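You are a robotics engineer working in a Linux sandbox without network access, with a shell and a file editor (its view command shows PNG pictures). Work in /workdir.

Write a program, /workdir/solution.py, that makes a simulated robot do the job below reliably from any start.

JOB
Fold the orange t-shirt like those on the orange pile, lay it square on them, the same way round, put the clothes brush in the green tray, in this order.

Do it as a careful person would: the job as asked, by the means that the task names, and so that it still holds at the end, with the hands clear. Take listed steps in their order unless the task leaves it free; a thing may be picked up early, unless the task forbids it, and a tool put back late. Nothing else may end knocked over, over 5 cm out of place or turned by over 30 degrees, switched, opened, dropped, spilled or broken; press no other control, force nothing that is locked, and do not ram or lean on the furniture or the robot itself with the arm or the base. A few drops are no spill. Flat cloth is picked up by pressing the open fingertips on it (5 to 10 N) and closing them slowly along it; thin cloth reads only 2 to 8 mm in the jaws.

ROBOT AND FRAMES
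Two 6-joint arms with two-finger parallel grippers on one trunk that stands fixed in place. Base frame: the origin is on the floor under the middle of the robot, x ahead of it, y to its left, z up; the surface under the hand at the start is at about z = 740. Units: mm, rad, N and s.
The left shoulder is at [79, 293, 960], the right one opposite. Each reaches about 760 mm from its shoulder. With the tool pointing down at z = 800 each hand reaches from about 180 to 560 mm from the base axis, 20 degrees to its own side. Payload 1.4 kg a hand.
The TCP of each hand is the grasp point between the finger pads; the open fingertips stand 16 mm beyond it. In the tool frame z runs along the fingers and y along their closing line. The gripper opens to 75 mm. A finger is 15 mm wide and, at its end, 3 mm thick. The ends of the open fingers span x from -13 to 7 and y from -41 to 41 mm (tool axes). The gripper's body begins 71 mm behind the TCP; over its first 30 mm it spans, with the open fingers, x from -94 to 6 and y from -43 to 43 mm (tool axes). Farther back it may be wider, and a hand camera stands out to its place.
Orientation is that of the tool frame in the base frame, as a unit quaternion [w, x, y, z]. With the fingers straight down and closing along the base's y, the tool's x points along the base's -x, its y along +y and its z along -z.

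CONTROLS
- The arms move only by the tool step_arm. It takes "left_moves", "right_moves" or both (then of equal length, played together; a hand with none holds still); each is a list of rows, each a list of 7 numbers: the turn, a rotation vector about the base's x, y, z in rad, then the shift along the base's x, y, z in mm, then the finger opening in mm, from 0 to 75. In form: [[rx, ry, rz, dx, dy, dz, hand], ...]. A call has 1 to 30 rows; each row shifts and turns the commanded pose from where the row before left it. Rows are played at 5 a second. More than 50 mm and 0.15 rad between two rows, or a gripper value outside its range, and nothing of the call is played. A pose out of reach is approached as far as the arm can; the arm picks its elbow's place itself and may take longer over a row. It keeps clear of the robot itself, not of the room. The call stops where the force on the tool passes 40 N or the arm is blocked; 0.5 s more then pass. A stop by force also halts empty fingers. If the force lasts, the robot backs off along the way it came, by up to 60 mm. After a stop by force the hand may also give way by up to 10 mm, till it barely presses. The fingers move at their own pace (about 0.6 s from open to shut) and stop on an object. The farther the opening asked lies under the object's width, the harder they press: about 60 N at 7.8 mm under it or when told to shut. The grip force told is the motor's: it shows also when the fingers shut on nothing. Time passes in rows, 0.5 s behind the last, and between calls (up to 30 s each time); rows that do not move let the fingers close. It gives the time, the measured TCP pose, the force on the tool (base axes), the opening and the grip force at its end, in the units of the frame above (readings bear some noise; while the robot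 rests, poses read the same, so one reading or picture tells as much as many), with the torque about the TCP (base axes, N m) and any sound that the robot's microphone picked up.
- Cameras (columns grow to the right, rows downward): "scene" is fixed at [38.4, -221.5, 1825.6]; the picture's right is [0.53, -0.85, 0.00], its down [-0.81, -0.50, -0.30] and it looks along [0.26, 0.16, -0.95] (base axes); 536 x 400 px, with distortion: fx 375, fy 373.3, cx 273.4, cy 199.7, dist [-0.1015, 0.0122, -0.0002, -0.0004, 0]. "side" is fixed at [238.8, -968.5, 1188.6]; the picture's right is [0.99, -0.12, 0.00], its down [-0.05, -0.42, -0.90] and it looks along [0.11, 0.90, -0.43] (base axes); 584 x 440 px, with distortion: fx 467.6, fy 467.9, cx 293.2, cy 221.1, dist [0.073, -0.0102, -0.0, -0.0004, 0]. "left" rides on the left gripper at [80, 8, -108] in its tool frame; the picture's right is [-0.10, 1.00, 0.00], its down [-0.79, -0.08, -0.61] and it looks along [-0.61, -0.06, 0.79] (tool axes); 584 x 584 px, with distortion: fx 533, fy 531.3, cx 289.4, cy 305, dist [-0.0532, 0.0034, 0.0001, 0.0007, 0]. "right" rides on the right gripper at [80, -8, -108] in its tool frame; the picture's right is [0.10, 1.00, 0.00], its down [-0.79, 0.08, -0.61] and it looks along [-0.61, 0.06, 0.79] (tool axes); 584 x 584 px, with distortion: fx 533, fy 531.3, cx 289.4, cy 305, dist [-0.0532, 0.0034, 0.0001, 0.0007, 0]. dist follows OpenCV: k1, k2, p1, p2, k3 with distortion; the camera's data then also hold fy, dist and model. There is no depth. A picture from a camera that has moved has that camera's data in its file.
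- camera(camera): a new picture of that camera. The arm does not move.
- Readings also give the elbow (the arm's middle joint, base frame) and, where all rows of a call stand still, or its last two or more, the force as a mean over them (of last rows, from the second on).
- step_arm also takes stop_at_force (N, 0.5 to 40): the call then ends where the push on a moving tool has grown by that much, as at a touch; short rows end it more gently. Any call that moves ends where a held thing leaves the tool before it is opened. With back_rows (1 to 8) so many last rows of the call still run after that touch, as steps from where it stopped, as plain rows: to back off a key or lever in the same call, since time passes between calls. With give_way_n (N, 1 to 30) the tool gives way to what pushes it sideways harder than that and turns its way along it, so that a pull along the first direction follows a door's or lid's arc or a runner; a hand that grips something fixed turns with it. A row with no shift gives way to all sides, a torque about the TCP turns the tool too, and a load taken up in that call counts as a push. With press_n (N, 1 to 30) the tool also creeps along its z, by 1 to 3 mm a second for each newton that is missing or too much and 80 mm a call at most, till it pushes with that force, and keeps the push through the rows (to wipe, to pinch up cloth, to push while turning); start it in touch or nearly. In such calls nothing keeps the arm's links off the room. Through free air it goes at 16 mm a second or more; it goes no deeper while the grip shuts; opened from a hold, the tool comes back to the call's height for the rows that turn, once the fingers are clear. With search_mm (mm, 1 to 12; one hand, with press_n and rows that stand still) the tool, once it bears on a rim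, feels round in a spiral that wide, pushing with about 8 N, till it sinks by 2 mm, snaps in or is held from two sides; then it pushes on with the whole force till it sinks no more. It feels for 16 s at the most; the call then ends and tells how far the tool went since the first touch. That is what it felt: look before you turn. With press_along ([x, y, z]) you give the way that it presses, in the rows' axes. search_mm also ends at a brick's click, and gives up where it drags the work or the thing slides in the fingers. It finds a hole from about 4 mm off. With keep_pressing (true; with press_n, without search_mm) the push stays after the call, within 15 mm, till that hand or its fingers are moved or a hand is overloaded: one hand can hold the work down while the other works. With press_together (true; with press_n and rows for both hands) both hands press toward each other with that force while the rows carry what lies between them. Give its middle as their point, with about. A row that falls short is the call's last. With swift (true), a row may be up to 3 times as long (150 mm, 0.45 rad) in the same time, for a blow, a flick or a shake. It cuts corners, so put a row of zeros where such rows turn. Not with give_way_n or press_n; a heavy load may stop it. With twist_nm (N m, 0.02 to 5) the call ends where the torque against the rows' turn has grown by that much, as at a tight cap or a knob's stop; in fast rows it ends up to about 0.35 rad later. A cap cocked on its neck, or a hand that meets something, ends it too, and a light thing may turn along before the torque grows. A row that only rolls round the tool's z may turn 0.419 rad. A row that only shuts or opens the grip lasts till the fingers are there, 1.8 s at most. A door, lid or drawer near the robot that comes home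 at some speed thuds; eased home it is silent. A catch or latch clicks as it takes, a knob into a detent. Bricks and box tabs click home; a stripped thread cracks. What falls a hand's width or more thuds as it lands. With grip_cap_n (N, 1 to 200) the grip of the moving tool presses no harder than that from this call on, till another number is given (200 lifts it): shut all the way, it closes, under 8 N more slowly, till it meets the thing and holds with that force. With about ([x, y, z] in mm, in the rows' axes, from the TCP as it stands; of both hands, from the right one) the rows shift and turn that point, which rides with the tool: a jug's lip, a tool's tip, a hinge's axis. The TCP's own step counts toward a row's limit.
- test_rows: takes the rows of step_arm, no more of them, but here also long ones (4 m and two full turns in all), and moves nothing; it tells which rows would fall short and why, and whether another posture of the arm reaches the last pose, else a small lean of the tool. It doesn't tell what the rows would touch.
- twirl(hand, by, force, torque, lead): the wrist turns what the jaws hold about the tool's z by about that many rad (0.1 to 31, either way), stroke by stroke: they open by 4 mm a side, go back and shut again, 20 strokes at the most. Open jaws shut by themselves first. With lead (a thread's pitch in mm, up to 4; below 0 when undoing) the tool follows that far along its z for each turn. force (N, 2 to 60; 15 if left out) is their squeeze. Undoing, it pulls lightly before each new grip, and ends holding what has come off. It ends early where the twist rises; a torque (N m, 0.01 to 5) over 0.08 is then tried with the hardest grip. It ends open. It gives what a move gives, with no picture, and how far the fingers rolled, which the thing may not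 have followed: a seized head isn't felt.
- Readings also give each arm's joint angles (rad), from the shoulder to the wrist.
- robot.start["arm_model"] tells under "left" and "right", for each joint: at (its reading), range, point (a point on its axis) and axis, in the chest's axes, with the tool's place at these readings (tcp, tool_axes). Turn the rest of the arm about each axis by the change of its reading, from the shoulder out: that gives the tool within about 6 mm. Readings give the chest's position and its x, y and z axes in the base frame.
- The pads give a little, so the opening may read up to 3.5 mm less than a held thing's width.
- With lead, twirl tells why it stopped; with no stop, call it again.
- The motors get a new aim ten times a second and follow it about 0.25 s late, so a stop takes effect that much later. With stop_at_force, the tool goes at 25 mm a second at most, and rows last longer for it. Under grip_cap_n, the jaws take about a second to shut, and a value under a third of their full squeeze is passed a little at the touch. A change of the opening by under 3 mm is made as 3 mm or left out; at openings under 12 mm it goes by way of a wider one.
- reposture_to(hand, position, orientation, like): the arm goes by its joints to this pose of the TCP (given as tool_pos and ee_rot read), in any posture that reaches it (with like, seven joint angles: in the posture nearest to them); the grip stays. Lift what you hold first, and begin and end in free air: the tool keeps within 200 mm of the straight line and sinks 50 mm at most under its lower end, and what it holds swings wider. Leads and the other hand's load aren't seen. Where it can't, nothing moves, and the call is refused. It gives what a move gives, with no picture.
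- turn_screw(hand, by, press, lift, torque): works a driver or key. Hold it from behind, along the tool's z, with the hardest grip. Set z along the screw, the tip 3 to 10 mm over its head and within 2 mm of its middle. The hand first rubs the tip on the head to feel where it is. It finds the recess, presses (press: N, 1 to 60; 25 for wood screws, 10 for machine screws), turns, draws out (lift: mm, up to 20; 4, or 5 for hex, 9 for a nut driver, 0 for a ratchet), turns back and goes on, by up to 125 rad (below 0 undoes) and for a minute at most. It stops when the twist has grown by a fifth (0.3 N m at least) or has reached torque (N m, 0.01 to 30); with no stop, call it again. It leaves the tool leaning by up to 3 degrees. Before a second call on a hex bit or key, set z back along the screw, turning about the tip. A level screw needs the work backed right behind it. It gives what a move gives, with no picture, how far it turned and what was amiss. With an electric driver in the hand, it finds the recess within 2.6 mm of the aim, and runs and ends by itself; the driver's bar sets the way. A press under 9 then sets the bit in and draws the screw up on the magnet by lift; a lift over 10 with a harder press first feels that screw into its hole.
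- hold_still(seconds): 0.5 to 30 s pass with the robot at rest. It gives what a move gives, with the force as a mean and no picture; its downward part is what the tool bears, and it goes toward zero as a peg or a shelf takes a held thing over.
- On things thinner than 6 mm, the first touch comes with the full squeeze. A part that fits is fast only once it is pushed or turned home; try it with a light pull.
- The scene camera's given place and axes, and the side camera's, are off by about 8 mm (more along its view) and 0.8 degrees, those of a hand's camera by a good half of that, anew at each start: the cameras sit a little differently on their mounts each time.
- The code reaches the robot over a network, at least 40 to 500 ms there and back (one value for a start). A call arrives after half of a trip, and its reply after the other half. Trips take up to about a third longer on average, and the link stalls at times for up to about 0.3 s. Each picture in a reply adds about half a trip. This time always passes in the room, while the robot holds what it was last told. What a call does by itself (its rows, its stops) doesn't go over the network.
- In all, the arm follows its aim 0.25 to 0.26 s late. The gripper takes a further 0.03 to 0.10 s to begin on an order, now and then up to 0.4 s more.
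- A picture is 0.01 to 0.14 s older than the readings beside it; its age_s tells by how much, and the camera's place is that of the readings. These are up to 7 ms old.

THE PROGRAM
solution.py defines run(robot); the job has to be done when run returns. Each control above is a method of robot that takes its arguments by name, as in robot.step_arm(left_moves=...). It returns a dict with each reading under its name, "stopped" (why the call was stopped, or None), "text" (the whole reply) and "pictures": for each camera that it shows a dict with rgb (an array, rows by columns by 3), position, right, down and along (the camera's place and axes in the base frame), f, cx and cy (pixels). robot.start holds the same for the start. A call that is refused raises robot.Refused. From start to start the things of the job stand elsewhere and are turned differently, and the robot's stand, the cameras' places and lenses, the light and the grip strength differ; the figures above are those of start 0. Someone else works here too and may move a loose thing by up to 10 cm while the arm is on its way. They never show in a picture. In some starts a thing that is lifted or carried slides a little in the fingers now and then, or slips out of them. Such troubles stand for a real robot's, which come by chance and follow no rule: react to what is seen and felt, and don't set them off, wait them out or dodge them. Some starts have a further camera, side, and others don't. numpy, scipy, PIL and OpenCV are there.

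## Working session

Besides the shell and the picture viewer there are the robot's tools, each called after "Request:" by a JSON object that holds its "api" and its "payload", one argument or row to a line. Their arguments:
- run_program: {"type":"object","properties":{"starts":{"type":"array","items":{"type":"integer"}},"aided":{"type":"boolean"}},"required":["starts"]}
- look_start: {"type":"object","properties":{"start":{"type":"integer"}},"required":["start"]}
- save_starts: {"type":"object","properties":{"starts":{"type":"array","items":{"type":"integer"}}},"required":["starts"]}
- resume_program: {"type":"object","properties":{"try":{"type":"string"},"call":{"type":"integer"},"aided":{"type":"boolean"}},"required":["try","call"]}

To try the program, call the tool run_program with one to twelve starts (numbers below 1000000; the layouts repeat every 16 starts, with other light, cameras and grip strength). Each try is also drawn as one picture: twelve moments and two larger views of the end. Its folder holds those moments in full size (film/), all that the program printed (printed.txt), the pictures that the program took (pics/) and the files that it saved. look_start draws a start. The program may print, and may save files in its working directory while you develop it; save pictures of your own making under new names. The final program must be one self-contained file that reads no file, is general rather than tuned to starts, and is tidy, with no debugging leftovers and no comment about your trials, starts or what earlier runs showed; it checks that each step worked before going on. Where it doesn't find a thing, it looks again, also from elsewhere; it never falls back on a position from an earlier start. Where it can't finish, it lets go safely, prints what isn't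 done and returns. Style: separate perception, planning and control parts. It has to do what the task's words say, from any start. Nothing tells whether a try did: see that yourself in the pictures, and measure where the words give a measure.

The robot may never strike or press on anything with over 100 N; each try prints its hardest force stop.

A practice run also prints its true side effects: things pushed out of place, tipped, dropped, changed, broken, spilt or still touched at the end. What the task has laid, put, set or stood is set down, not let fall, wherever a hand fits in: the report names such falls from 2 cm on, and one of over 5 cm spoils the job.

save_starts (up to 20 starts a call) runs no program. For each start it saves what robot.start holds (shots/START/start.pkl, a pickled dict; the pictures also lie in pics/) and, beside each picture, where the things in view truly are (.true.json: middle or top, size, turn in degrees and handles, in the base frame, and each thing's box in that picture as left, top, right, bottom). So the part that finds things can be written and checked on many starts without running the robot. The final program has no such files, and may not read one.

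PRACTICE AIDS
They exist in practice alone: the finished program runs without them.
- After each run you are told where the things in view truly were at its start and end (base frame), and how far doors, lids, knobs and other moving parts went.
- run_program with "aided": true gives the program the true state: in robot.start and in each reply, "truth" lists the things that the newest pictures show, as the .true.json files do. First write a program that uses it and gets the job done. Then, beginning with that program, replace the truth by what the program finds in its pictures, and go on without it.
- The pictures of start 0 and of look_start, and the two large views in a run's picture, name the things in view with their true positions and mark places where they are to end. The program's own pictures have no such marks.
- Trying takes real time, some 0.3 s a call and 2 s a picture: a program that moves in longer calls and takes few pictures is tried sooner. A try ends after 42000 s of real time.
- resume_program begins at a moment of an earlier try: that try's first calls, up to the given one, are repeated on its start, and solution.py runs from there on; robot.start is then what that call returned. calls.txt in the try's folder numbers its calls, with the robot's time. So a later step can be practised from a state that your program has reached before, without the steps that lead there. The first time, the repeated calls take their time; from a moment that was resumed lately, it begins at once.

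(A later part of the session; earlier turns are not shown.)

```bash
cd /workdir && cat src/2_planning.py src/3_control.py
```

```text
# ---------------------------------------------------------------------------- planning

FINGERS_DOWN = np.diag([-1.0, 1.0, -1.0])
HAND_BALLS = np.array([[80, 0, -108], [-82, 31, -83], [-82, -31, -83], [-6, 31, -83], [-6, -31, -83],
                       [-44, 0, -135], [-44, 0, -175]], float)
HAND_RADII = np.array([35, 15, 15, 15, 15, 38, 42], float)
DECK_CORNER = np.array([155.0, 460.0, 870.0])   # of the platform that carries the arms
CRUISE = TABLE + 125.0
REST_RADIUS = 205.0
MOST_ROLL = rad(67)
PARK_BEARINGS = {"left": (10, 35, -15, -45), "right": (10, 35, 60, 80, -15, -45)}   # degrees outward; a wall is left

# How dearly yaw, lean and roll are given up where a pose is out of reach.
ANY_ATTITUDE = (1.0, 0.3, 0.5)
LEVEL_JAWS = (1.0, 0.3, 3.0)
STEADY_LEAN = (1.0, 1.0, 0.4)

HOLD_SPAN = 50.0        # from the strip's middle line to each hand
TAUT_SPAN = 54.0
HOLD_LEAN = rad(34)
HANG_LEAN = rad(25)
LAY_ROLL = rad(18)
LAY_START = (50.0, 19.0)    # beyond the pile's far edge, and left of its middle
LAY_END = (22.0, 5.0)       # inside its near edge, and left of its middle
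LAY_HEIGHT = 26.0
SLIDE_STRETCH = 0.05
SLIDE_LAG = rad(6)
ACROSS_SAG = 5.0        # of the left arm where it stretches across to the pile


@dataclass(frozen=True)
class SideFold:
    line: dict          # left of the shirt's middle line at each hand, as a share of its width
    lifts: dict         # how high each hand lifts that line
    swing: float        # how far inward it is carried
    overrun: float      # how far past its place it is laid back, which pulls the flap straight
    most_left: float    # the share of the shirt's width that may show afterwards


SIDE_FOLDS = (SideFold({"left": -0.19, "right": -0.205}, {"left": 180.0, "right": 180.0}, 150.0, 40.0, 0.92),
              SideFold({"left": 0.245, "right": 0.28}, {"left": 150.0, "right": 160.0}, 150.0, 15.0, 0.78))


@dataclass(frozen=True, eq=False)
class Pose:
    """The fingertips' place; yaw turns the hand, lean tips the fingers forward, roll to the left."""
    tip: np.ndarray
    yaw: float
    lean: float = 0.0
    roll: float = 0.0

    @property
    def attitude(self):
        return np.array([self.yaw, self.lean, self.roll])

    @cached_property
    def axes(self):
        (cy, cl, cr), (sy, sl, sr) = np.cos(self.attitude), np.sin(self.attitude)
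        return (np.array([[cy, -sy, 0], [sy, cy, 0], [0, 0, 1]]) @ np.array([[1, 0, 0], [0, cr, -sr], [0, sr, cr]])
                @ np.array([[cl, 0, -sl], [0, 1, 0], [sl, 0, cl]]) @ FINGERS_DOWN)

    @property
    def tcp(self):
        return self.tip - FINGERTIP * self.axes[:, 2]

    @property
    def balls(self):
        return self.tcp + HAND_BALLS @ self.axes.T

    def shifted(self, by):
        return replace(self, tip=self.tip + by)

    def toward(self, other, share):
        return pose_of(self.tip + (other.tip - self.tip) * share,
                       Rotation.from_rotvec(self.turn_to(other) * share).as_matrix() @ self.axes)

    def turn_to(self, other):
        return Rotation.from_matrix(other.axes @ self.axes.T).as_rotvec()


def pose_of(tip, axes, near_yaw=0.0):
    yaw, roll, back = Rotation.from_matrix(axes @ FINGERS_DOWN).as_euler("ZXY")
    return Pose(tip, near_yaw + wrap(yaw - near_yaw), -back, roll)


class Arm:
    """The geometry of one arm, taken from the robot's arm model."""

    def __init__(self, model, chest):
        points, axes = np.array(model["point"]) + chest, np.array(model["axis"])
        tcp, tool = np.array(model["tcp"]) + chest, np.array(model["tool_axes"])
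        wrist = points[5] + axes[5] * ((points[6] - points[5]) @ axes[5])
        self.base = np.array([*points[0, :2], points[1, 2]])
        self.offset, self.upper, self.fore, self.link = np.linalg.norm(
            np.diff([self.base, points[1], points[3], points[4], wrist], axis=0), axis=1)
        self.wrist = tool @ (wrist - tcp)
        joints = [1, 3, 4, 5, 6]
        limits = np.array(model["range"])[joints]
        self.play = (limits[:, 1] - limits[:, 0]) / 2 - 0.04
        self.middle = limits.mean(1) - np.array(model["at"])[joints] + self.solve(tcp, tool.T)[0]
        self.middle[3:] = 0.0

    def solve(self, tcp, axes):
        """The angles from the shoulder out, the reach to spare, and the joints' places."""
        wrist = tcp + axes @ self.wrist
        bearing = self.bearing(wrist)
        out, sideways = direction(bearing), direction(bearing + math.pi / 2)
        fingers = axes[:, 2]
        lean = math.atan2(fingers @ out, -fingers[2])
        shoulder = self.base + self.offset * out
        forearm_end = wrist - self.link * (math.sin(lean) * out - math.cos(lean) * UP)
        ahead, height = (forearm_end - shoulder) @ out, forearm_end[2] - shoulder[2]
        span, slope = math.hypot(ahead, height), math.atan2(height, ahead)
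        upper = slope + corner_angle(self.upper, span, self.fore)
        fore = slope - corner_angle(self.fore, span, self.upper)
        back = -(math.cos(lean) * out + math.sin(lean) * UP)
        angles = np.array([math.pi / 2 - upper, upper - fore, fore + math.pi / 2 - lean,
                           math.asin(max(-1.0, min(1.0, fingers @ sideways))),
                           math.atan2(-axes[:, 1] @ back, axes[:, 0] @ back)])
        elbow = shoulder + self.upper * (math.cos(upper) * out + math.sin(upper) * UP)
        return angles, self.upper + self.fore - span, np.array([shoulder, elbow, forearm_end, wrist, tcp])

    def bearing(self, point):
        return math.atan2(point[1] - self.base[1], point[0] - self.base[0])

    def margins(self, pose, other=None):
        """The room left, in about mm, to the arm's limits, the table, the robot and the other hand."""
        angles, spare, _ = self.solve(pose.tcp, pose.axes)
        balls = pose.balls
        off_deck = abs(balls) - DECK_CORNER
        rooms = [[spare - 6, 200 * (MOST_ROLL - abs(pose.roll))], 200 * (self.play - abs(angles - self.middle)),
                 balls[:, 2] - HAND_RADII - TABLE + 4,
                 np.linalg.norm((balls - self.base)[:, :2], axis=1) - HAND_RADII - 55,
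                 np.linalg.norm(np.maximum(off_deck, 0), axis=1) + np.minimum(off_deck.max(1), 0) - HAND_RADII - 20]
        if other is not None:
            rooms.append((cdist(balls, other.balls) - HAND_RADII).min(1) - HAND_RADII - 6)
        return np.concatenate(rooms)

    def misfits(self, attitude, wish, weights, other):
        lacking = np.maximum(0, 8 - self.margins(Pose(wish.tip, *attitude), other))
        return np.concatenate([weights * (attitude - wish.attitude), 0.2 * lacking])

    def fit(self, wish, weights=ANY_ATTITUDE, other=None):
        """The pose at the wished place whose attitude is the nearest one that the arm can take."""
        if not self.misfits(wish.attitude, wish, weights, other).any():
            return wish
        bearing = self.bearing(wish.tip)
        guesses = ([np.clip(wish.yaw, bearing - 1.8, bearing + 1.8), wish.lean, wish.roll],
                   [np.clip(wish.yaw, bearing - 0.8, bearing + 0.8), 0.7, 0.0])
        fits = [least_squares(self.misfits, guess, args=(wish, weights, other), max_nfev=30) for guess in guesses]
        return Pose(wish.tip, *min(fits, key=lambda found: found.cost).x)

    def strain(self, wish, weights=ANY_ATTITUDE):
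        """How far a wished pose lies from one that the arm can take."""
        return np.linalg.norm(self.misfits(self.fit(wish, weights).attitude, wish, weights, None))


def corner_angle(first, second, opposite):
    return math.acos(max(-1.0, min(1.0, (first ** 2 + second ** 2 - opposite ** 2) / (2 * first * second))))


def fitted(arms, stage, weights=ANY_ATTITUDE):
    """A stage (a pose for each hand that moves) brought within reach, the hands clear of each other."""
    poses, other = {}, None
    for side, wish in stage.items():
        other = poses[side] = arms[side].fit(wish, weights[side] if isinstance(weights, dict) else weights, other)
    return poses


def shifted(stage, by):
    return {side: pose.shifted(by) for side, pose in stage.items()}


def in_steps(stages, speed):
    """The stages with enough between them that no step is longer than speed."""
    steps = stages[:1]
    for start, goal in zip(stages, stages[1:]):
        count = math.ceil(max(max(np.linalg.norm(goal[side].tip - start[side].tip) / speed,
                                  np.linalg.norm(start[side].turn_to(goal[side])) / 0.12, 1) for side in goal))
        steps += [{side: start[side].toward(goal[side], (i + 1) / count) for side in goal} for i in range(count)]
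    return steps


def plan_route(arms, start, goal):
    """Up, across above all things on the table and clear of the shoulders, and down."""
    def waypoint(side, share):
        first, last = start[side], goal[side]
        tip = first.tip + (last.tip - first.tip) * share
        out = (tip - arms[side].base) * [1, 1, 0]
        return Pose(tip + UP * max(0, CRUISE - tip[2]) + out * max(0, REST_RADIUS / np.linalg.norm(out) - 1),
                    *(first.attitude + (last.attitude - first.attitude) * share))

    stages = [{side: waypoint(side, share) for side in goal} for share in np.linspace(0, 1, 7)]
    return [fitted(arms, stage) for stage in stages + [goal]]


def rest_pose(arms, side, outward=10.0):
    arm, bearing = arms[side], SIGN[side] * rad(outward)
    return arm.fit(Pose(arm.base + REST_RADIUS * direction(bearing), bearing, rad(5)))


def plan_parks(arms, eye, patches):
    """Places to rest the arms, those first that hide the least of some patches from a camera."""
    def hidden(side, pose):
        joints = arms[side].solve(pose.tcp, pose.axes)[2]
        points = np.concatenate([*(np.linspace(a, b, 6) for a, b in zip(joints, joints[1:])), pose.balls])
        scale = (eye[2] - TABLE) / (eye[2] - points[:, 2])
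        shadow = eye + (points - eye) * scale[:, None]
        return sum((np.maximum(0, 60 * scale - patch.distance(shadow)) ** 2).sum() for patch in patches)

    ranked = {side: sorted((rest_pose(arms, side, outward) for outward in PARK_BEARINGS[side]),
                           key=partial(hidden, side)) for side in SIDES}
    return [dict(zip(SIDES, poses)) for poses in zip(*ranked.values())]


def plan_slide(arms, start, goal, holds, bulge=0.0):
    """Stages for fingertips that press on a garment, draw it taut and slide it from start to goal.

    holds gives (along, across, yaw) on the garment for each hand; a yaw of None is left to the arm.
    """
    shares = np.linspace(0, 1, 9)
    patches = [start.toward(goal, share) for share in shares]
    patches = [replace(patch, y=patch.y + bulge * 6.75 * share * (1 - share) ** 2)
               for patch, share in zip(patches, shares)]
    halfway = patches[len(patches) // 2]
    yaws = {side: arms[side].bearing(halfway.at(along, across)) - halfway.heading if yaw is None else yaw
            for side, (along, across, yaw) in holds.items()}
    stretches = 1 + SLIDE_STRETCH * np.minimum(1, 0.4 * np.sign(shares) + shares)
    weights = {side: ANY_ATTITUDE if yaw is None else LEVEL_JAWS for side, (_, _, yaw) in holds.items()}
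    return [fitted(arms, {side: Pose(patch.at(along * stretch, across), patch.heading + yaws[side], rad(10))
                          for side, (along, across, _) in holds.items()}, weights)
            for patch, stretch in zip(patches, stretches)]


def shirt_holds(shirt):
    return {"left": (-0.33 * shirt.length, -0.36 * shirt.width, None),
            "right": (0.36 * shirt.length, 0.32 * shirt.width, None)}


def strip_holds(strip):
    return {"left": (-0.37 * strip.length, 3.0, 0.0), "right": (0.25 * strip.length, 0.0, None)}


def fold_pinches(shirt, line, width):
    """The left hand at the hem and the right one at the shoulder, the jaws closing across a fold line."""
    return {"left": Pose(shirt.at(23 - shirt.length / 2, line["left"] * width), shirt.heading),
            "right": Pose(shirt.at(shirt.length / 2 - 26, line["right"] * width), shirt.heading + math.pi)}


def crosswise_place(arms, shirt):
    """Where to fold the sides: with the near sleeve on the table, as far as the arms reach."""
    def cost(ahead):
        place = replace(shirt, x=shirt.x + ahead, y=shirt.y - 15, heading=-math.pi / 2)
        pinches = fold_pinches(place.moved(across=-SIDE_FOLDS[0].overrun), SIDE_FOLDS[1].line, shirt.width)
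        return max(arms[side].strain(pose, LEVEL_JAWS) for side, pose in pinches.items()) + abs(ahead - 30) / 700, place

    return min(map(cost, range(-45, 31, 15)), key=lambda choice: choice[0])[1]


def plan_side_fold(arms, pinches, outward, fold):
    """Stages that lift a fold line till its flap hangs, and stages that lay it back on the flap."""
    def stage(out, share, gap=0.0):
        return fitted(arms, {side: pose.shifted(outward * out + UP * (fold.lifts[side] * share + gap))
                             for side, pose in pinches.items()})

    lift = [stage(fold.swing * (math.cos(angle) - 1), math.sin(angle)) for angle in np.radians([30, 45, 60, 75, 90])]
    lay = [stage((fold.swing + fold.overrun) * share - fold.swing, 1 - share, 8 * share)
           for share in np.linspace(0, 1, 7)[1:]]
    return lift, lay


def middle_hold(line, span, lean=HOLD_LEAN, roll=0.0):
    """The hands facing each other on the strip's middle line, the jaws closing across that line."""
    return {side: Pose(line.at(0, SIGN[side] * span), line.heading - SIGN[side] * math.pi / 2, lean, SIGN[side] * roll)
            for side in SIDES}


def strip_pinches(strip):
    """The hold on a strip that lies on the table; the fingertips toward its collar press a little harder."""
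    return middle_hold(replace(strip, z=CLOTH + 5), HOLD_SPAN, roll=rad(-1))


def lengthwise_place(arms, strip, pile, near_edge):
    """Where to pick the strip up: collar away, clear of the pile, in good reach of both hands."""
    def cost(heading, y):
        x = max(strip.x - 30, near_edge + 0.37 * strip.length + 5)
        place = replace(strip, x=x, y=y, heading=heading)
        hold = middle_hold(place.moved(turn=-SLIDE_LAG), HOLD_SPAN)
        strain = 2.5 * max(arms[side].strain(pose, LEVEL_JAWS) for side, pose in hold.items())
        strain += 0.08 * max(0, np.linalg.norm((place.at(0.25 * strip.length, 0) - arms["right"].base)[:2]) - 640) / 50
        gap = pile.distance(np.linspace(*place.corners()[::2], 12)).min()
        return strain + 0.3 * abs(heading - strip.heading) + abs(y - strip.y) / 1500 + max(0, 25 - gap) / 50, place

    choices = itertools.product(np.radians([-20, -10, 0]), strip.y + np.array([-90, -60, -30, 0, 30]))
    return min(itertools.starmap(cost, choices), key=lambda choice: choice[0])[1]


def hanging_line(strip, pile):
    """Where the strip's middle line has to be for its ends to hang higher than the pile."""
    return replace(strip, z=pile.z + strip.length / 2 + 29)


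def plan_hang(arms, strip, pile):
    """Stages that lift the strip by its middle line; the hands lean further, which keeps the flaps shut."""
    top = hanging_line(strip, pile)
    return [fitted(arms, middle_hold(strip.toward(top, share), TAUT_SPAN, HOLD_LEAN + HANG_LEAN * share), STEADY_LEAN)
            for share in np.linspace(0, 1, 6)[1:]]


def plan_lay(arms, strip, pile, span, aim):
    """Stages that carry the hanging strip past the pile, that lay it back on it, and that leave it.

    aim moves the collar along and across the pile: the upper half follows the hands' line, the lower their path.
    """
    top, lean, turn = hanging_line(strip, pile), HOLD_LEAN + HANG_LEAN, aim[1] / 210
    for short in range(0, 81, 10):
        start = pile.moved(pile.length / 2 + LAY_START[0] - short, LAY_START[1] - 0.7 * aim[1], turn, z=top.z - 41)
        if arms["left"].strain(middle_hold(start, span, lean, LAY_ROLL)["left"], STEADY_LEAN) < 0.2 + 0.015 * short:
            break
    end = pile.moved(LAY_END[0] + aim[0] - pile.length / 2, LAY_END[1] + 0.3 * aim[1], turn, z=pile.z + LAY_HEIGHT)
    carry = [middle_hold(top.toward(replace(start, z=top.z), share), span, lean, LAY_ROLL * share)
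             for share in np.linspace(0, 1, 10)[1:]]
    lay = [middle_hold(start.toward(end, share), span, HOLD_LEAN + HANG_LEAN * min(1, 2.5 - 2.15 * share), LAY_ROLL)
           for share in np.linspace(0, 1, 8)]
    leave = [middle_hold(end.moved(along=-20 * share, z=end.z + 80 * share), span + 20 * share,
                         roll=LAY_ROLL * (1 - share)) for share in (0.3, 1.0)]
    for stage in carry + lay + leave:
        stage["left"] = stage["left"].shifted(UP * ACROSS_SAG)
    return [[fitted(arms, stage, STEADY_LEAN) for stage in stages] for stages in (carry, lay, leave)]


def plan_transfer(arm, brush, place):
    """The poses at which a hand takes the brush across its middle and sets it down, equally tilted."""
    def cost(yaws, lean, roll):
        poses = [Pose(patch.centre * [1, 1, 0] + UP * (patch.z + 10), yaw, lean, roll)
                 for patch, yaw in zip((brush, place), yaws)]
        lacking = sum(max(0, 12 - arm.margins(pose.shifted(UP * up)).min()) for pose in poses for up in (0, 70))
        twist = sum(abs(pose.yaw - arm.bearing(pose.tip)) for pose in poses)
        return lacking + abs(lean) + 3 * abs(roll) + 0.05 * twist, poses

    yaws = itertools.product(*[wrap(patch.heading, math.pi) + np.array([-math.pi, 0, math.pi]) for patch in (brush, place)])
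    yaws = [pair for pair in yaws
            if all(abs(yaw - arm.bearing(patch.centre)) < 2.1 for yaw, patch in zip(pair, (brush, place)))]
    choices = itertools.product(yaws, np.radians(range(0, 46, 5)), np.radians([0, -12, 12]))
    return min(itertools.starmap(cost, choices), key=lambda choice: choice[0])[1]


def moved_with(pose, before, after):
    """A pose at the middle of a patch, after that has been moved."""
    return replace(pose.shifted(after.centre - before.centre), yaw=pose.yaw + wrap(after.heading - before.heading, math.pi))
# ---------------------------------------------------------------------------- control

MOST_ROWS = 30
PRESS_DOWN = {"press_along": [0, 0, -1]}
TILT_PER_DRIFT = rad(0.25)      # in a pinch the lower fingertip sticks and draws the hand its way
MOST_TILT = rad(6)


class Rig:
    """Moves the hands through stages and keeps the latest readings."""

    def __init__(self, robot):
        self.robot = robot
        self.reading = robot.start
        chest = np.array(robot.start["chest position"], float)
        self.arms = {side: Arm(robot.start["arm_model"][side], chest) for side in SIDES}
        self.opening = dict.fromkeys(SIDES, OPEN)
        self.bias = dict.fromkeys(SIDES, np.zeros(3))       # corrects a hand's readings
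        self.mount = dict.fromkeys(SIDES, np.zeros(3))      # corrects its camera's place, in tool axes
        self.tilt = dict.fromkeys(SIDES, 0.0)               # the roll at which its fingertips are truly level

    def correct(self, side, bias):
        self.arms[side].base += bias - self.bias[side]
        self.bias[side] = bias

    def pose(self, side):
        w, x, y, z = self.reading[f"{side}_ee_rot"]
        axes = Rotation.from_quat([x, y, z, w]).as_matrix()
        tip = np.array(self.reading[f"{side}_tool_pos"]) + FINGERTIP * axes[:, 2] + self.bias[side]
        return pose_of(tip, axes, self.arms[side].bearing(tip))

    def stage(self, sides=SIDES):
        return {side: self.pose(side) for side in sides}

    def levelled(self, stage):
        stage = {side: replace(pose, roll=pose.roll + self.tilt[side]) for side, pose in stage.items()}
        return fitted(self.arms, stage, LEVEL_JAWS)

    def span(self):
        return np.linalg.norm(self.pose("left").tip - self.pose("right").tip) / 2

    def width(self, side):
        return self.reading[f"{side}_width"]

    def off(self, stage):
        return max(np.linalg.norm(self.pose(side).tip - pose.tip) for side, pose in stage.items())

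    def picture(self, camera):
        return self.robot.camera(camera=camera)["pictures"][camera]

    def hand_view(self, side, find_mount=False):
        picture, pose = self.picture(side), self.pose(side)
        mount = mount_error(picture, pose.tcp - self.bias[side], pose.axes) if find_mount else None
        if mount is not None:
            self.mount[side] = mount
        return View(picture, self.bias[side] + pose.axes @ self.mount[side])

    def play(self, rows, **options):
        moves = {f"{side}_moves": np.array(rows[side], float).tolist() for side in rows}
        self.reading = self.robot.step_arm(**moves, **options)
        return self.reading["stopped"]

    def grip(self, openings, rows=2, **options):
        self.opening.update(openings)
        return self.play({side: [[0] * 6 + [opening]] * rows for side, opening in openings.items()}, **options)

    def follow(self, stages, speed=40.0, pause=0, **options):
        """Move through the stages, going on from where a call fell short; gives the reason of a stop."""
        sides = list(stages[0])
        steps = in_steps([self.stage(sides), *stages], speed) + stages[-1:] * pause
        setbacks = 0
        while len(steps) > 1:
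            part, steps = steps[:MOST_ROWS + 1], steps[min(MOST_ROWS, len(steps) - 1):]
            rows = {side: [[*a[side].turn_to(b[side]), *(b[side].tcp - a[side].tcp), self.opening[side]]
                           for a, b in zip(part, part[1:])] for side in sides}
            if self.play(rows, **options):
                return self.reading["stopped"]
            if self.off(part[-1]) > 40:
                setbacks += 1
                if setbacks > 4:
                    raise Trouble("an arm cannot go where it is needed")
                reached = min(range(len(part)), key=lambda i: self.off(part[i]))
                steps = in_steps([self.stage(sides), *part[reached + 1 + setbacks:-1], *steps], speed)
        return None

    def move(self, stages, speed=40.0, pause=0, **options):
        stopped = self.follow(stages, speed, pause, **options)
        if stopped:
            raise Trouble(stopped)

    def travel(self, goal, openings=None, speed=42.0):
        self.opening.update(openings or {})
        self.move(plan_route(self.arms, self.stage(goal), goal), speed)

    def rise(self, sides, height=70.0):
        here = self.stage(sides)
        self.move([fitted(self.arms, shifted(here, UP * height * share)) for share in (0.35, 1.0)], 25.0)

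    def lower(self, sides):
        """Go down till the hands meet something or nearly reach the table."""
        goal = {side: pose.shifted(UP * (TABLE + 12 - pose.tip[2])) for side, pose in self.stage(sides).items()}
        self.follow([fitted(self.arms, goal)], 8.0, stop_at_force=18)

    def press(self, sides, force):
        """Sink till the hands rest on something with that force."""
        for rows in (7, 3, 3, 5, 5):
            before = self.stage(sides)
            self.grip({side: self.opening[side] for side in sides}, rows, press_n=force, **PRESS_DOWN)
            if all(before[side].tip[2] - self.pose(side).tip[2] < 1.5 for side in sides):
                return

    def unload(self, sides):
        """Go straight up a little, so that arms bent by pressing spring back."""
        self.move([shifted(self.stage(sides), UP * 26)], 13.0)

    def slide(self, stages, force):
        """Press the fingertips on cloth and draw it through the stages."""
        self.move([shifted(stages[0], UP * 6)])
        self.press(SIDES, force)
        sunk = {side: UP * (self.pose(side).tip[2] - stages[0][side].tip[2]) for side in SIDES}
        stages = [{side: pose.shifted(sunk[side]) for side, pose in stage.items()} for stage in stages[1:]]
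        self.move(stages, 12.0, 2, press_n=force, **PRESS_DOWN)
        self.rise(SIDES)

    def smooth_out(self, sides, opening):
        """Undo a pinch: open the fingers along the cloth and leave it."""
        self.grip(dict.fromkeys(sides, opening), 6, press_n=6, **PRESS_DOWN)
        self.unload(sides)

    def pinch(self, stage, force, creep=0.0):
        """Press the open fingertips on cloth and close them along it; pressing pushes them ahead by creep."""
        self.move([shifted(stage, UP * 5)])
        opening = max(self.opening[side] for side in stage)
        widths, start = [opening, *np.arange(opening, 0, -5), 0, 0, 0], self.stage(stage)
        self.opening.update({side: 0.0 for side in stage})
        for _ in range(4):
            rows = {}
            for side, pose in start.items():
                back = (pose.tip - self.pose(side).tip) * [1, 1, 0] - creep * direction(pose.yaw)
                rows[side] = [[0, 0, 0, *(back / 3 * (0 < i <= 3)), width] for i, width in enumerate(widths)]
            if not self.play(rows, press_n=force, **PRESS_DOWN):
                break
            widths = [width for width in widths if width < max(map(self.width, stage))] + [0]
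        for side, pose in start.items():
            drift = (self.pose(side).tip - pose.tip) @ direction(pose.yaw + math.pi / 2)
            self.tilt[side] = np.clip(self.tilt[side] + TILT_PER_DRIFT * drift, -MOST_TILT, MOST_TILT)
```

```bash
cd /workdir && cat src/4_job.py; cat exp/dbg.py; cat mk2.py
```

```text
# ---------------------------------------------------------------------------- the job

@dataclass(frozen=True)
class Pinch:
    opening: float
    force: float
    thickness: float    # the least that the fingers hold if they have all layers
    creep: float = 0.0  # how far that force pushes leaning fingertips ahead


SHIRT_PINCH = Pinch(50.0, 10.0, 2.6)
STRIP_PINCH = Pinch(OPEN, 15.0, 5.5, 3.0)
WAD = 16.0              # fingers that stay wider than this have jammed
COLLAR_PLACE = np.array([-2.0, -1.0])       # of a shirt that lies square, from the collar below it
COLLAR_PLAY = np.array([9.0, 8.0])
FIRST_AIM = np.array([0.0, 10.0])
MOST_AIM = np.array([20.0, 40.0])


class Job:
    def __init__(self, robot):
        self.rig = Rig(robot)
        self.arms = self.rig.arms
        self.scene = robot.start["pictures"]["scene"]
        self.middle_shift = np.zeros(3)     # corrections of the scene camera's place,
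        self.pile_shift = np.zeros(3)       # as found at the shirt and at the pile
        self.flat = self.pile = None

    # ---- looking

    def views(self, patches, shift):
        """Views of some patches: by the scene camera with the arms out of its way, then by the hands."""
        for park in plan_parks(self.arms, np.array(self.scene["position"]), patches):
            if self.rig.off(park) > 20:
                self.rig.travel(park)
            self.scene = self.rig.picture("scene")
            yield View(self.scene, shift)
        for outward in (-45, -15, 15):
            self.rig.travel({side: rest_pose(self.arms, side, outward).shifted(UP * 100) for side in SIDES})
            for side in SIDES:
                yield self.rig.hand_view(side)

    def find(self, name, finder, patches, shift):
        for view in self.views(patches, shift):
            found = finder(view)
            if found is not None:
                return found
        raise Trouble(f"the {name} is not to be seen")

    def disturbed(self, colour, *patches):
        """Whether something of a colour near some patches has left its place since the last look."""
        before, now = View(self.scene), View(self.rig.picture("scene"))
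        return any(has_moved(before, now, around(patch, 130), colour) for patch in patches)

    def touch_print(self, side, spot, yaw, shift):
        """Rest the open fingers on a print; gives the touched spot and the scene camera's correction there."""
        pose = self.arms[side].fit(Pose(spot, yaw, rad(5)), (0.3, 0.5, 3.0))
        self.rig.travel({side: pose.shifted(UP * 14)}, {side: OPEN})
        self.rig.press([side], 5)
        close, spot = self.rig.hand_view(side, find_mount=True), self.rig.pose(side).tip
        self.rig.rise([side])
        error = scene_error(View(self.scene, shift), close, spot, CLOTH if spot[2] < TABLE + 20 else spot[2] - 3)
        return spot, shift if error is None else shift + error

    def find_garment(self, guess, align=square_up):
        def finder(view):
            points = garment_points(view, guess, self.pile)
            return None if points is None else align(points, guess)

        return self.find("shirt", finder, [around(guess, 40), self.pile], self.middle_shift)

    def find_pile(self, garment):
        return self.find("pile", partial(find_pile, guess=self.pile), [around(garment, 40), self.pile], self.pile_shift)

    def survey(self):
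        """Find the shirt and the pile; a touch tells the pile's height and the scene camera's error."""
        found = [FIRST_LOOK]
        for _ in range(2):
            found = self.find("shirt with its pile", find_garments, found, self.middle_shift)
        flat, pile = found
        pile = find_pile(View(self.scene), replace(pile, z=TABLE + 40)) or pile
        spot, self.pile_shift = self.touch_print("right", find_print(View(self.scene), pile), pile.heading, np.zeros(3))
        self.middle_shift = self.pile_shift
        self.flat = flat.shifted(self.middle_shift)
        self.pile = replace(pile, z=spot[2] - 3).shifted(self.pile_shift)

    def match_hands(self, shirt):
        """Let both hands touch the shirt's print, and bring their readings and the scene camera together."""
        spot = find_print(View(self.scene, self.middle_shift), shirt)
        shifts = {}
        for side, wish in fold_pinches(shirt, SIDE_FOLDS[0].line, shirt.width).items():
            _, shifts[side] = self.touch_print(side, spot, wish.yaw, self.middle_shift)
            self.rig.travel({side: rest_pose(self.arms, side)})
        shift = sum(shifts.values()) / 2
        for side in SIDES:
            self.rig.correct(side, shift - shifts[side])
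        self.pile_shift = self.pile_shift + self.rig.bias["right"]
        shirt, self.middle_shift = shirt.shifted(shift - self.middle_shift), shift
        return shirt

    # ---- the shirt

    def approach(self, garment, stage_for, openings, align=square_up):
        """Bring the hands over a garment, anew if it or the pile is moved meanwhile; gives where it lies."""
        for attempt in range(3):
            if attempt:
                self.pile = self.find_pile(garment)
                garment = self.find_garment(garment, align)
            self.rig.travel(shifted(stage_for(garment), UP * 30), openings)
            if not self.disturbed(Plan.orange, garment, self.pile):
                break
        return garment

    def slide(self, garment, goal, holds_on, openings, bulge=0.0):
        """Slide a garment over the table till it lies near enough at goal."""
        for _ in range(3):
            garment = self.approach(garment, lambda it: plan_slide(self.arms, it, goal, holds_on(it))[0], openings)
            self.rig.slide(plan_slide(self.arms, garment, goal, holds_on(garment), bulge), 4)
            garment = self.find_garment(goal)
            turn, shift = wrap(garment.heading - goal.heading), garment.centre - goal.centre
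            if abs(turn) < rad(12) and np.linalg.norm(shift) < 45:
                return garment
            bulge = 0.0
        raise Trouble("the shirt does not slide into place")

    def take(self, garment, stage_for, pinch, align=square_up):
        """Pinch all layers of a garment with both hands; gives where it lay and the pinches' poses."""
        openings = dict.fromkeys(SIDES, pinch.opening)
        garment = self.approach(garment, lambda it: self.rig.levelled(stage_for(it)), openings, align)
        stage, empty = stage_for(garment), SIDES
        for attempt, share in enumerate((1.0, 0.75, 0.55, 0.55)):
            poses = self.rig.levelled(stage)
            self.rig.pinch({side: poses[side] for side in empty}, pinch.force + attempt, pinch.creep)
            empty = [side for side in SIDES if not share * pinch.thickness <= self.rig.width(side) < WAD]
            if not empty:
                return garment, {side: pose.shifted(UP * (self.rig.pose(side).tip[2] - pose.tip[2]))
                                 for side, pose in poses.items()}
            self.rig.smooth_out(empty, min(OPEN, pinch.opening + 7.0 * (attempt + 1)))
            for side in empty:
                stage[side] = stage[side].shifted(-0.04 * garment.local(stage[side].tip)[0] * garment.along)
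        raise Trouble("the fingers get no hold of the shirt")

    def haul(self, stages, speed, pause=0):
        """Move the cloth that both hands hold, going on once after a stop if they still hold it."""
        for _ in range(2):
            stopped = self.rig.follow(stages, speed, pause)
            if min(map(self.rig.width, SIDES)) < 0.7:
                raise Trouble("the shirt has slipped out of the fingers")
            if not stopped:
                return
            stages = stages[np.argmin([self.rig.off(stage) for stage in stages]):]

    def fold_under(self, shirt, fold, align):
        """Fold one side of the shirt under; gives where the flat shirt would lie, and what is left of it."""
        line, sign = partial(fold_pinches, line=fold.line, width=self.flat.width), np.sign(fold.line["left"])
        shirt, pinches = self.take(shirt, line, SHIRT_PINCH, align)
        lift, lay = plan_side_fold(self.arms, pinches, sign * shirt.across, fold)
        self.rig.unload(SIDES)
        self.haul(lift, 30.0, 2)
        self.haul(lay, 16.0)
        self.rig.grip(dict.fromkeys(SIDES, 30.0))
        self.rig.rise(SIDES)
        shirt = shirt.moved(across=sign * fold.overrun)
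        folded = self.find_garment(shirt)
        if folded.width > fold.most_left * self.flat.width or folded.length < 0.8 * self.flat.length:
            raise Trouble("a side of the shirt is not folded under")
        return shirt, folded

    def fold_sides(self, shirt):
        """Fold the near and the far side under; gives the strip."""
        shirt, _ = self.fold_under(shirt, SIDE_FOLDS[0], square_up)
        return self.fold_under(self.find_garment(shirt, align_to_side), SIDE_FOLDS[1], align_to_side)[1]

    def lay_on_pile(self, strip):
        """Lift the strip by its middle line and lay it on the pile, anew till the collars lie on each other."""
        self.pile = self.find_pile(strip)
        strip, _ = self.take(strip, strip_pinches, STRIP_PINCH)
        bare, aim, lay = View(self.scene, self.pile_shift), FIRST_AIM, None
        self.rig.unload(SIDES)
        self.haul(plan_hang(self.arms, strip, self.pile), 25.0)
        for _ in range(4):
            back = lay and [shifted(stage, UP * 25) for stage in reversed(lay)]
            carry, lay, leave = plan_lay(self.arms, strip, self.pile, min(self.rig.span(), TAUT_SPAN), aim)
            self.haul(back + carry[-1:] if back else carry, 23.0, 3)
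            self.haul(lay, 14.0)
            offset = collar_offset(bare, View(self.rig.picture("scene"), self.pile_shift), self.pile)
            if offset is None or (abs(offset - COLLAR_PLACE) < COLLAR_PLAY).all():
                break
            aim = np.clip(aim + COLLAR_PLACE - offset, -MOST_AIM, MOST_AIM)
        self.rig.grip(dict.fromkeys(SIDES, 30.0))
        self.rig.move(leave, 20.0)
        if self.find("pile", partial(overhang, pile=self.pile), [self.pile], self.pile_shift) > 70:
            raise Trouble("the shirt does not lie square on the pile")

    def stack_shirt(self):
        self.survey()
        goal = crosswise_place(self.arms, self.flat)
        shirt = self.slide(self.flat, goal, shirt_holds, dict.fromkeys(SIDES, 0.0), 10.0)
        strip = self.fold_sides(self.match_hands(shirt))
        goal = lengthwise_place(self.arms, strip, self.pile, self.flat.corners()[:, 0].min())
        self.lay_on_pile(self.slide(strip, goal, strip_holds, {"left": OPEN, "right": 0.0}))

    # ---- the brush

    def find_brush(self, expected):
        """The brush's back; it lies higher if the brush has fallen on the pile."""
        def finder(view):
            brush = find_brush(view, replace(WORKSPACE, z=TABLE + BRUSH_HEIGHT))
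            if brush is not None and self.pile.holds(brush.centre):
                return find_brush(view, around(brush, 130, z=self.pile.z + PACKET + BRUSH_HEIGHT))
            return brush

        return self.find("brush", finder, [expected], self.middle_shift)

    def find_tray(self, *patches):
        tray = self.find("tray", partial(find_tray, region=replace(WORKSPACE, z=TRAY_RIM)), patches, self.pile_shift)
        return replace(tray, z=TRAY_FLOOR)

    def take_brush(self, side, brush, place):
        """Take the brush across its middle; gives the pose that sets it down at place, or None."""
        def transfer():
            return plan_transfer(self.arms[side], replace(brush, z=brush.z - BRUSH_HEIGHT), place)

        for _ in range(3):
            pick, _ = transfer()
            self.rig.travel({side: pick.shifted(UP * 60 - 25 * direction(pick.yaw))}, {side: OPEN})
            seen = find_brush(self.rig.hand_view(side), around(brush, 130))
            if seen is None and self.disturbed(Plan.wooden, brush):
                return None
            brush, before = seen or brush, brush
            if np.linalg.norm(brush.centre - before.centre) < 25:
                break
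        pick, drop = transfer()
        self.rig.move([{side: pick.shifted(UP * 35)}])
        if not self.rig.follow([{side: pick}], 8.0, stop_at_force=18):
            self.rig.grip({side: 0.0}, 4, grip_cap_n=35)
        if 20 < self.rig.width(side) < 55:
            return drop
        self.rig.grip({side: OPEN})
        self.rig.rise([side])
        return None

    def carry_brush(self, side, brush, place, in_tray):
        """Take the brush, carry it to place and set it down, unless it slips out on the way."""
        drop = self.take_brush(side, brush, place)
        if drop is None:
            return
        held = self.rig.width(side)
        for attempt in range(3):
            if attempt:
                place, before = self.find_tray(around(place, 100)), place
                drop = self.arms[side].fit(moved_with(drop, before, place), LEVEL_JAWS)
            self.rig.follow(plan_route(self.arms, self.rig.stage([side]), {side: drop.shifted(UP * 40)}), 30.0)
            if not (in_tray and self.rig.width(side) > held / 2 and self.disturbed(Plan.greenish, place)):
                break
        if self.rig.width(side) > held / 2:
            if in_tray:
                drop = drop.shifted(place.across * tray_offset(self.rig.hand_view(side), place))
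            self.rig.follow([{side: drop.shifted(UP * height)} for height in (35, 5)], 8.0, stop_at_force=18)
            self.rig.press([side], 3)
            self.rig.grip({side: held + 14})
        self.rig.rise([side])

    def stow_brush(self):
        """The left hand brings the brush into the right hand's reach, and that puts it in the tray."""
        near_edge = self.flat.corners()[:, 0].min()
        relay = Patch(max(near_edge + 70, 330), max(0.0, self.pile.y + 220), 0.0, 120.0, 40.0, TABLE)
        expected = Patch(self.flat.x - 100, self.flat.y + 330, 0.0, 300.0, 250.0)
        for _ in range(10):
            brush = self.find_brush(expected)
            if brush.y > relay.y + 60:
                self.carry_brush("left", brush, relay, in_tray=False)
                expected = relay
                continue
            tray = self.find_tray(expected, self.pile.moved(across=-170))
            if tray.holds(brush.corners(), 6).all():
                return
            self.carry_brush("right", brush, tray, in_tray=True)
            expected = tray
        raise Trouble("the brush does not get into the tray")

    def let_go(self):
        """Set down what the hands hold, open them and draw them back."""
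        holding = [side for side in SIDES if self.rig.opening[side] == 0 and self.rig.width(side) > 0.7]
        with contextlib.suppress(Trouble, self.rig.robot.Refused):
            if holding:
                self.rig.lower(holding)
        with contextlib.suppress(Trouble, self.rig.robot.Refused):
            self.rig.grip(dict.fromkeys(SIDES, OPEN))
            self.rig.travel({side: rest_pose(self.arms, side) for side in SIDES})


def run(robot):
    job = Job(robot)
    steps = {"folding the shirt onto the pile": job.stack_shirt, "putting the brush in the tray": job.stow_brush}
    try:
        for name in list(steps):
            steps[name]()
            del steps[name]
    except (Trouble, robot.Refused) as trouble:
        print(f"Not done: {'; '.join(steps)} ({trouble}).")
        job.let_go()
import os, time, pickle
_run = run
class Spy:
    """Logs calls; hides the truth from the program."""
    def __init__(self, robot):
        self.robot, self.Refused = robot, robot.Refused
        self.start = dict(robot.start)
        self.truth = {t["name"] + ("" if "size" not in t or t.get("centre", [0, 0, 999])[2] > 760 or "folded" not in t["name"] else " low"): t for t in self.start.get("truth", [])}
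        self.log = open("log.txt", "a"); self.n = 0; self.cpu = time.process_time()
    def say(self, *a):
        self.log.write(" ".join(map(str, a)) + "\n"); self.log.flush()
    def where(self):
        import sys
        f = sys._getframe(2); out = []
        while f and f.f_code.co_name != "run":
            out.append(f.f_code.co_name); f = f.f_back
        return "<".join(n for n in out if n not in ("play", "follow", "move", "picture", "views", "find", "wrapped"))[:44]
    def step_arm(self, **kw):
        cpu = time.process_time() - self.cpu
        r = self.robot.step_arm(**kw); self.n += 1
        self.cpu = time.process_time()
        out = f"[{self.n}] {self.where()} t={r['clock']} cpu={cpu:.1f}" + (f" STOP={r['stopped'][:90]}" if r["stopped"] else "")
        for s in SIDES:
            if s + "_moves" in kw:
                w, x, y, z = r[s + "_ee_rot"]; R = Rotation.from_quat([x, y, z, w]).as_matrix()
                e = np.degrees(Rotation.from_matrix(R @ FINGERS_DOWN).as_euler("ZXY"))
                out += f" | {s[0]}{len(kw[s + '_moves'])} {np.round(np.array(r[s + '_tool_pos']) + 16 * R[:, 2]).astype(int)} {np.round([e[0], -e[2], e[1]]).astype(int)} F={np.round(r[s + '_wrist_force']).astype(int)} w={r[s + '_width']}"
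        notes = [l for l in r["text"].split("\n") if l.strip() and not l.startswith(("clock", "left_", "right_", "chest", "left joints", "right joints", "stopped in", "truth"))]
        self.say(out + ("\n      NOTE " + " / ".join(notes)[:300] if notes else ""))
        return r
    def camera(self, camera):
        r = self.robot.camera(camera=camera); self.n += 1
        self.say(f"[{self.n}] camera {camera} {self.where()}")
        for t in r.get("truth", []):
            if t["name"] == "orange shop t-shirt" and camera == "scene":
                self.say({k: v for k, v in t.items() if k != "box"})
            if t["name"] == "clothes brush":
                self.say("   brush", t["centre"], t["yaw"], t["tilt"])
        return r

def _fmt(p):
    if isinstance(p, Patch): return f"({p.x:.0f},{p.y:.0f},{p.z:.0f} {math.degrees(p.heading):.1f}d {p.length:.0f}x{p.width:.0f})"
    if isinstance(p, (tuple, list)): return " ".join(map(_fmt, p))
    if isinstance(p, np.ndarray): return str(np.round(p, 1))
    return str(p) if p is None or isinstance(p, (bool, float)) else ""

def _watch(spy, name):
    f = getattr(Job, name)
    def wrapped(self, *a, **k):
        out = f(self, *a, **k)
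        spy.say("   >", name, a[0] if a and isinstance(a[0], str) else "", _fmt(out))
        return out
    setattr(Job, name, wrapped)

def run(robot):
    spy = Spy(robot)
    sid = IDS.get(tuple(int(round(x * 10)) for x in robot.start["pictures"]["scene"]["position"]), -1) if "pictures" in robot.start and "scene" in robot.start["pictures"] else -1
    for name in ("find", "touch_print", "disturbed"):
        _watch(spy, name)
    global collar_offset
    offset_of = collar_offset
    def collar_offset(*a):
        out = offset_of(*a); spy.say("   > collar", _fmt(out)); return out
    global tray_offset
    tray_of = tray_offset
    def tray_offset(*a):
        out = tray_of(*a); spy.say("   > tray offset", out); return out
    lay = Job.lay_on_pile
    def inspect(self, strip):
        move = self.rig.move; hung = []
        def hang(stages, speed=40.0, *a, **k):
            if speed == 14.0 and not hung:
                hung.append(1)
                spy.camera("scene")
                if "side" in robot.start["pictures"]: spy.camera("side")
            move(stages, speed, *a, **k)
        self.rig.move = hang
        lay(self, strip)
        self.rig.move = move
        p = self.pile
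        self.rig.travel({"left": rest_pose(self.arms, "left"), "right": self.arms["right"].fit(Pose(p.at(-85, -8, 215), p.heading, rad(-15)))}, {"right": OPEN})
        spy.camera("right")
    Job.lay_on_pile = inspect
    if "vary" in globals():
        vary(sid, spy)
    try:
        (globals().get("main") or _run)(spy)
    except Exception:
        import traceback
        print(traceback.format_exc()[-900:])
    if any(k == "side" for k in robot.start.get("pictures", {})):
        spy.camera("side")
import sys,glob,pickle
src='\n\n'.join(open(f).read() for f in sorted(glob.glob('src/*.py')))
if sys.argv[1:]:
    ids={tuple(int(round(x*10)) for x in pickle.load(open(d+'/start.pkl','rb'))['pictures']['scene']['position']):int(d[6:]) for d in glob.glob('shots/*')}
    src+="\n\nIDS="+repr(ids)+"\n"+'\n'.join(open(f).read() for f in sys.argv[1:])
compile(src,'solution.py','exec')
open('solution.py','w').write(src)
```

```bash
cd /workdir && ls; ls runs 2>/dev/null | tail -3; cat an.py | head -60; cat tmp/lay.py; cat tmp/t_plan.py; cat tmp/pt.py; cat tmp/ed.py
```

```text
an.py
exp
mk.py
mk2.py
pics
pk.py
runs
shots
solution.py
src
start0
tmp
tools_montage.py
tr.py
v2.py
v3.py
view.py
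025_start94
025_start95
025_start99
"""an.py RUN: per start: calibration, errors of what was found (found - true), pinches, the end in the pile's frame"""
import sys,re,ast,numpy as np
from view import dirs
sys.path.insert(0,'tmp'); from lay import layout
def I(a): return ','.join(f'{x:.0f}' for x in np.ravel(a))
for d in dirs(sys.argv[1]):
    n=int(d.split('start')[-1])
    if sys.argv[2:] and str(n) not in sys.argv[2].split(','): continue
    pl=layout(n%16)['folded orange t-shirt']; pc=np.array(pl['centre'][:2]); th=np.radians(pl['yaw']+90); F=np.array([[np.cos(th),np.sin(th)],[-np.sin(th),np.cos(th)]])
    out=[f'== {n}']; t=None; lines=open(d+'/log.txt').read().split('\n')
    for i,l in enumerate(lines):
        if l.startswith('{'): t=ast.literal_eval(l)
        m=re.match(r'   > touch_print (\w)\w+ (.*)',l)
        if m: v=re.findall(r'-?[\d.]+',m[2]); out.append(f'cal{m[1]} z{float(v[2]):.0f} {I(list(map(float,v[3:5])))}')
        if re.match(r'   > find pile [\d]',l): out.append(f'overhang {float(l.split()[-1]):.0f}')
        m=re.match(r'   > find (shirt|pile) \((.*?)\)',l)
        if m:
            x,y,z,h,a,b=map(float,re.findall(r'-?[\d.]+',m[2]))
            if m[1]=='pile': out.append(f'| pile e={I(F@([x,y]-pc))} {h-np.degrees(th):.0f}d {a:.0f}x{b:.0f} z{z:.0f}')
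            elif t:
                u=np.array([np.cos(np.radians(h)),np.sin(np.radians(h))]); G=np.array([u,[-u[1],u[0]]]); c=(np.array(t['own_corners']+[t['neck']])[:,:2]-[x,y])@G.T
                out.append(f'\n   {h:.0f}d {a:.0f}x{b:.0f} hem {I(c[:2])} cuff {I(c[2:4])} neck {I(c[4])} z{t["top_z"]:.0f} o{t["lies_open"]}')
            else: out.append(f'| {h:.0f}d {a:.0f}x{b:.0f}')
        if re.match(r'\[\d+\] pinch',l) and not re.match(r'\[\d+\] pinch',lines[i+1]) and not lines[i+1].startswith('      NOTE'):
            out.append('P '+'/'.join(re.findall(r'w=([\d.]+)',l))+' z'+'/'.join(z for z in re.findall(r'\| [lr]\d+ \[ *-?\d+ +-?\d+ +(\d+)\]',l)))
        if re.match(r'\[\d+\] camera scene hang',l) and lines[i+1].startswith('{'):
            h=ast.literal_eval(lines[i+1]); tips=np.array([list(map(float,x.split())) for x in re.findall(r'\| [lr]\d+ \[([-\d ]+)\]',next(x for x in lines[i::-1] if ' t=' in x))])
            m=tips.mean(0); c=np.array(h['own_corners']+[h['neck']])-m; out.append(f'\n   hang at {I(F@(m[:2]-pc))} d={I(F@(tips[0]-tips[1])[:2])} hem {I(c[:2,:2]@F.T)} z{I(c[:2,2])} cuff {I(c[2:4,:2]@F[1])} neck {I(F@c[4,:2])} z{c[4,2]:.0f}')
        if l.startswith('   > collar'): out.append('\n   collar '+l[12:]+(f' true {I(F@(np.array(t["neck"][:2])-pc))} o{t["lies_open"]}' if t else ''))
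        if 'STOP' in l: out.append('STOP('+re.search(r'\] (\w+)',l)[1]+')')
        if 'NOTE' in l: out.append('NOTE('+l[11:50]+')')
        if 'disturbed  True' in l: out.append('MOVED')
    if t:
        out.append(f'\n   END c {I(F@(np.array(t["centre"][:2])-pc))} neck {I(F@(np.array(t["neck"][:2])-pc))} hem {I((np.array(t["own_corners"])[:2,:2]-pc)@F.T)} zh {I(np.array(t["own_corners"])[:,2])} top {t["top_z"]:.0f} o{t["lies_open"]}'+(f' corners {" ".join(I(x) for x in (np.array(t["corners"])[:,:2]-pc)@F.T)}' if 'corners' in t else ''))
    print(' '.join(out))
import sys,json; sys.path.insert(0,'exp')
from base import *
K={s:Kin(ARM_MODEL[s],np.array([0,0,960.])) for s in SIDES}
def layout(i):
    ts=json.load(open(f'shots/{i}/pics/000_scene.true.json'))['things'] if False else None
    import glob
    out={}
    for f in glob.glob(f'shots/{i}/pics/*.true.json'):
        for t in json.load(open(f))['things']:
            k=t['name']
            if 'centre' not in t: t['centre']=t['top']
            if k=='folded orange t-shirt' and t['centre'][2]<760: k+=' low'
            out[k]=t
    return out
if __name__=='__main__':
    for k,v in layout(0).items(): print(k,v)
    for i in range(16):
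        L=layout(i); p=L['folded orange t-shirt']; q=L.get('folded orange t-shirt low'); c=np.array(p['centre']); th=rad(p['yaw']+90)
        d=np.array([math.cos(th),math.sin(th),0]); v=np.cross(UP,d)
        tip=c+d*100+v*78; tip[2]=781+195
        best=max(((K['left'].margin(tip-16*R[:,2],R),y,l) for y in range(-100,-30,5) for l in range(0,95,5) for R in [tool_axes(rad(y),rad(l))]))
        print(i,np.round(c),round(math.degrees(th)),'low',q and (np.round(q['centre']),round(q['yaw']+90)),'dist',round(np.linalg.norm(tip[:2]-K['left'].base)),np.round(best), 'brush',np.round(L['clothes brush']['centre']),L['clothes brush']['yaw'])
from pt import *
sys.path.insert(0,'exp')
import base
np.set_printoptions(suppress=True,precision=0,linewidth=200)
def truth_patches(i):
    L=layout(i); t=L['orange shop t-shirt']; c=np.array(t['own_corners']); n=np.array(t['neck']); hem=(c[0]+c[1])/2
    h=np.arctan2(*(n-hem)[[1,0]]); m=hem+S.direction(h)*190.5
    shirt=S.Patch(m[0],m[1],h,381,296)
    p=L['folded orange t-shirt']; pile=S.Patch(*p['centre'][:2],np.radians(p['yaw']+90),199,180,781)
    b=L['clothes brush']; brush=S.Patch(*b['centre'][:2],np.radians(b['yaw']+90),120,38,740)
    b=L['green tray']; tray=S.Patch(*b['centre'][:2],np.radians(b['yaw']+90),170,84,744)
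    return shirt,pile,brush,tray
def worst(arms,stages):
    m=1e9
    for st in S.in_steps(stages,40):
        o=None
        for s,p in st.items():
            m=min(m,arms[s].margins(p,o).min()); o=p
    return round(m)
def att(st): return ' '.join(str(np.degrees(p.attitude).round().astype(int)) for p in st.values())
if __name__=='__main__':
  for i in map(int,sys.argv[1:]):
    st=pickle.load(open(f'shots/{i}/start.pkl','rb'))
    arms={s:S.Arm(st['arm_model'][s],np.array(st['chest position'])) for s in S.SIDES}
    shirt,pile,brush,tray=truth_patches(i)
    t0=time.time()
    cw=S.crosswise_place(arms,shirt)
    sl=S.plan_slide(arms,shirt,cw,S.shirt_holds(shirt),10)
    print(i,fmt(shirt),'cw',fmt(cw),'slide',worst(arms,sl),att(sl[0]),att(sl[-1]))
    cur=cw
    for k,sg in enumerate((-1,1)):
        pin=S.fitted(arms,S.fold_pinches(cur,S.SIDE_FOLDS[k].line,shirt.width),S.LEVEL_JAWS)
        lift,lay=S.plan_side_fold(arms,pin,sg*cur.across,S.SIDE_FOLDS[k])
        print('   fold',att(pin),'top',att(lift[-1]),'end',att(lay[-1]),worst(arms,lift+lay))
        cur=cur.moved(across=sg*S.SIDE_FOLDS[k].overrun)
    strip=S.replace(cur,width=150)
    lw=S.lengthwise_place(arms,strip,pile,shirt.x-shirt.length/2)
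    sl=S.plan_slide(arms,strip,lw,S.strip_holds(strip))
    hold=S.fitted(arms,S.middle_hold(lw,S.HOLD_SPAN),S.LEVEL_JAWS)
    print('   lw',fmt(lw),worst(arms,sl),att(sl[0]),att(sl[-1]),'hold',att(hold))
    lift=S.plan_hang(arms,lw,pile); carry,lay,leave=S.plan_lay(arms,lw,pile,54,S.FIRST_AIM)
    print('   half',[worst(arms,x) for x in (lift,carry,lay,leave)],'beyond',round(pile.local((lay[0]['left'].tip+lay[0]['right'].tip)/2)[0]),att(lift[-1]),att(lay[0]),att(lay[-1]),'cpu',round(time.time()-t0,1))
import sys,glob,pickle,numpy as np,time
sys.path.insert(0,'.');sys.path.insert(0,'tmp')
from lay import layout
from view import load,dirs
import types
S=types.ModuleType('S'); sys.modules['S']=S
exec(compile('\n'.join(open(f).read() for f in sorted(glob.glob('src/*.py'))),'src','exec'),S.__dict__)
def fmt(p): return 'None' if p is None else f'({p.x:.0f},{p.y:.0f},{np.degrees(p.heading):.1f}d,{p.length:.0f}x{p.width:.0f})'
def num(d): return int(''.join(c for c in d.split('start')[-1].split('_')[0] if c.isdigit()))
def sub(p,*pairs):
    p='/workdir/'+p
    s=open(p).read()
    for a,b in zip(pairs[::2],pairs[1::2]):
        assert s.count(a)==1,(p,a,s.count(a))
        s=s.replace(a,b)
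    open(p,'w').write(s)
```

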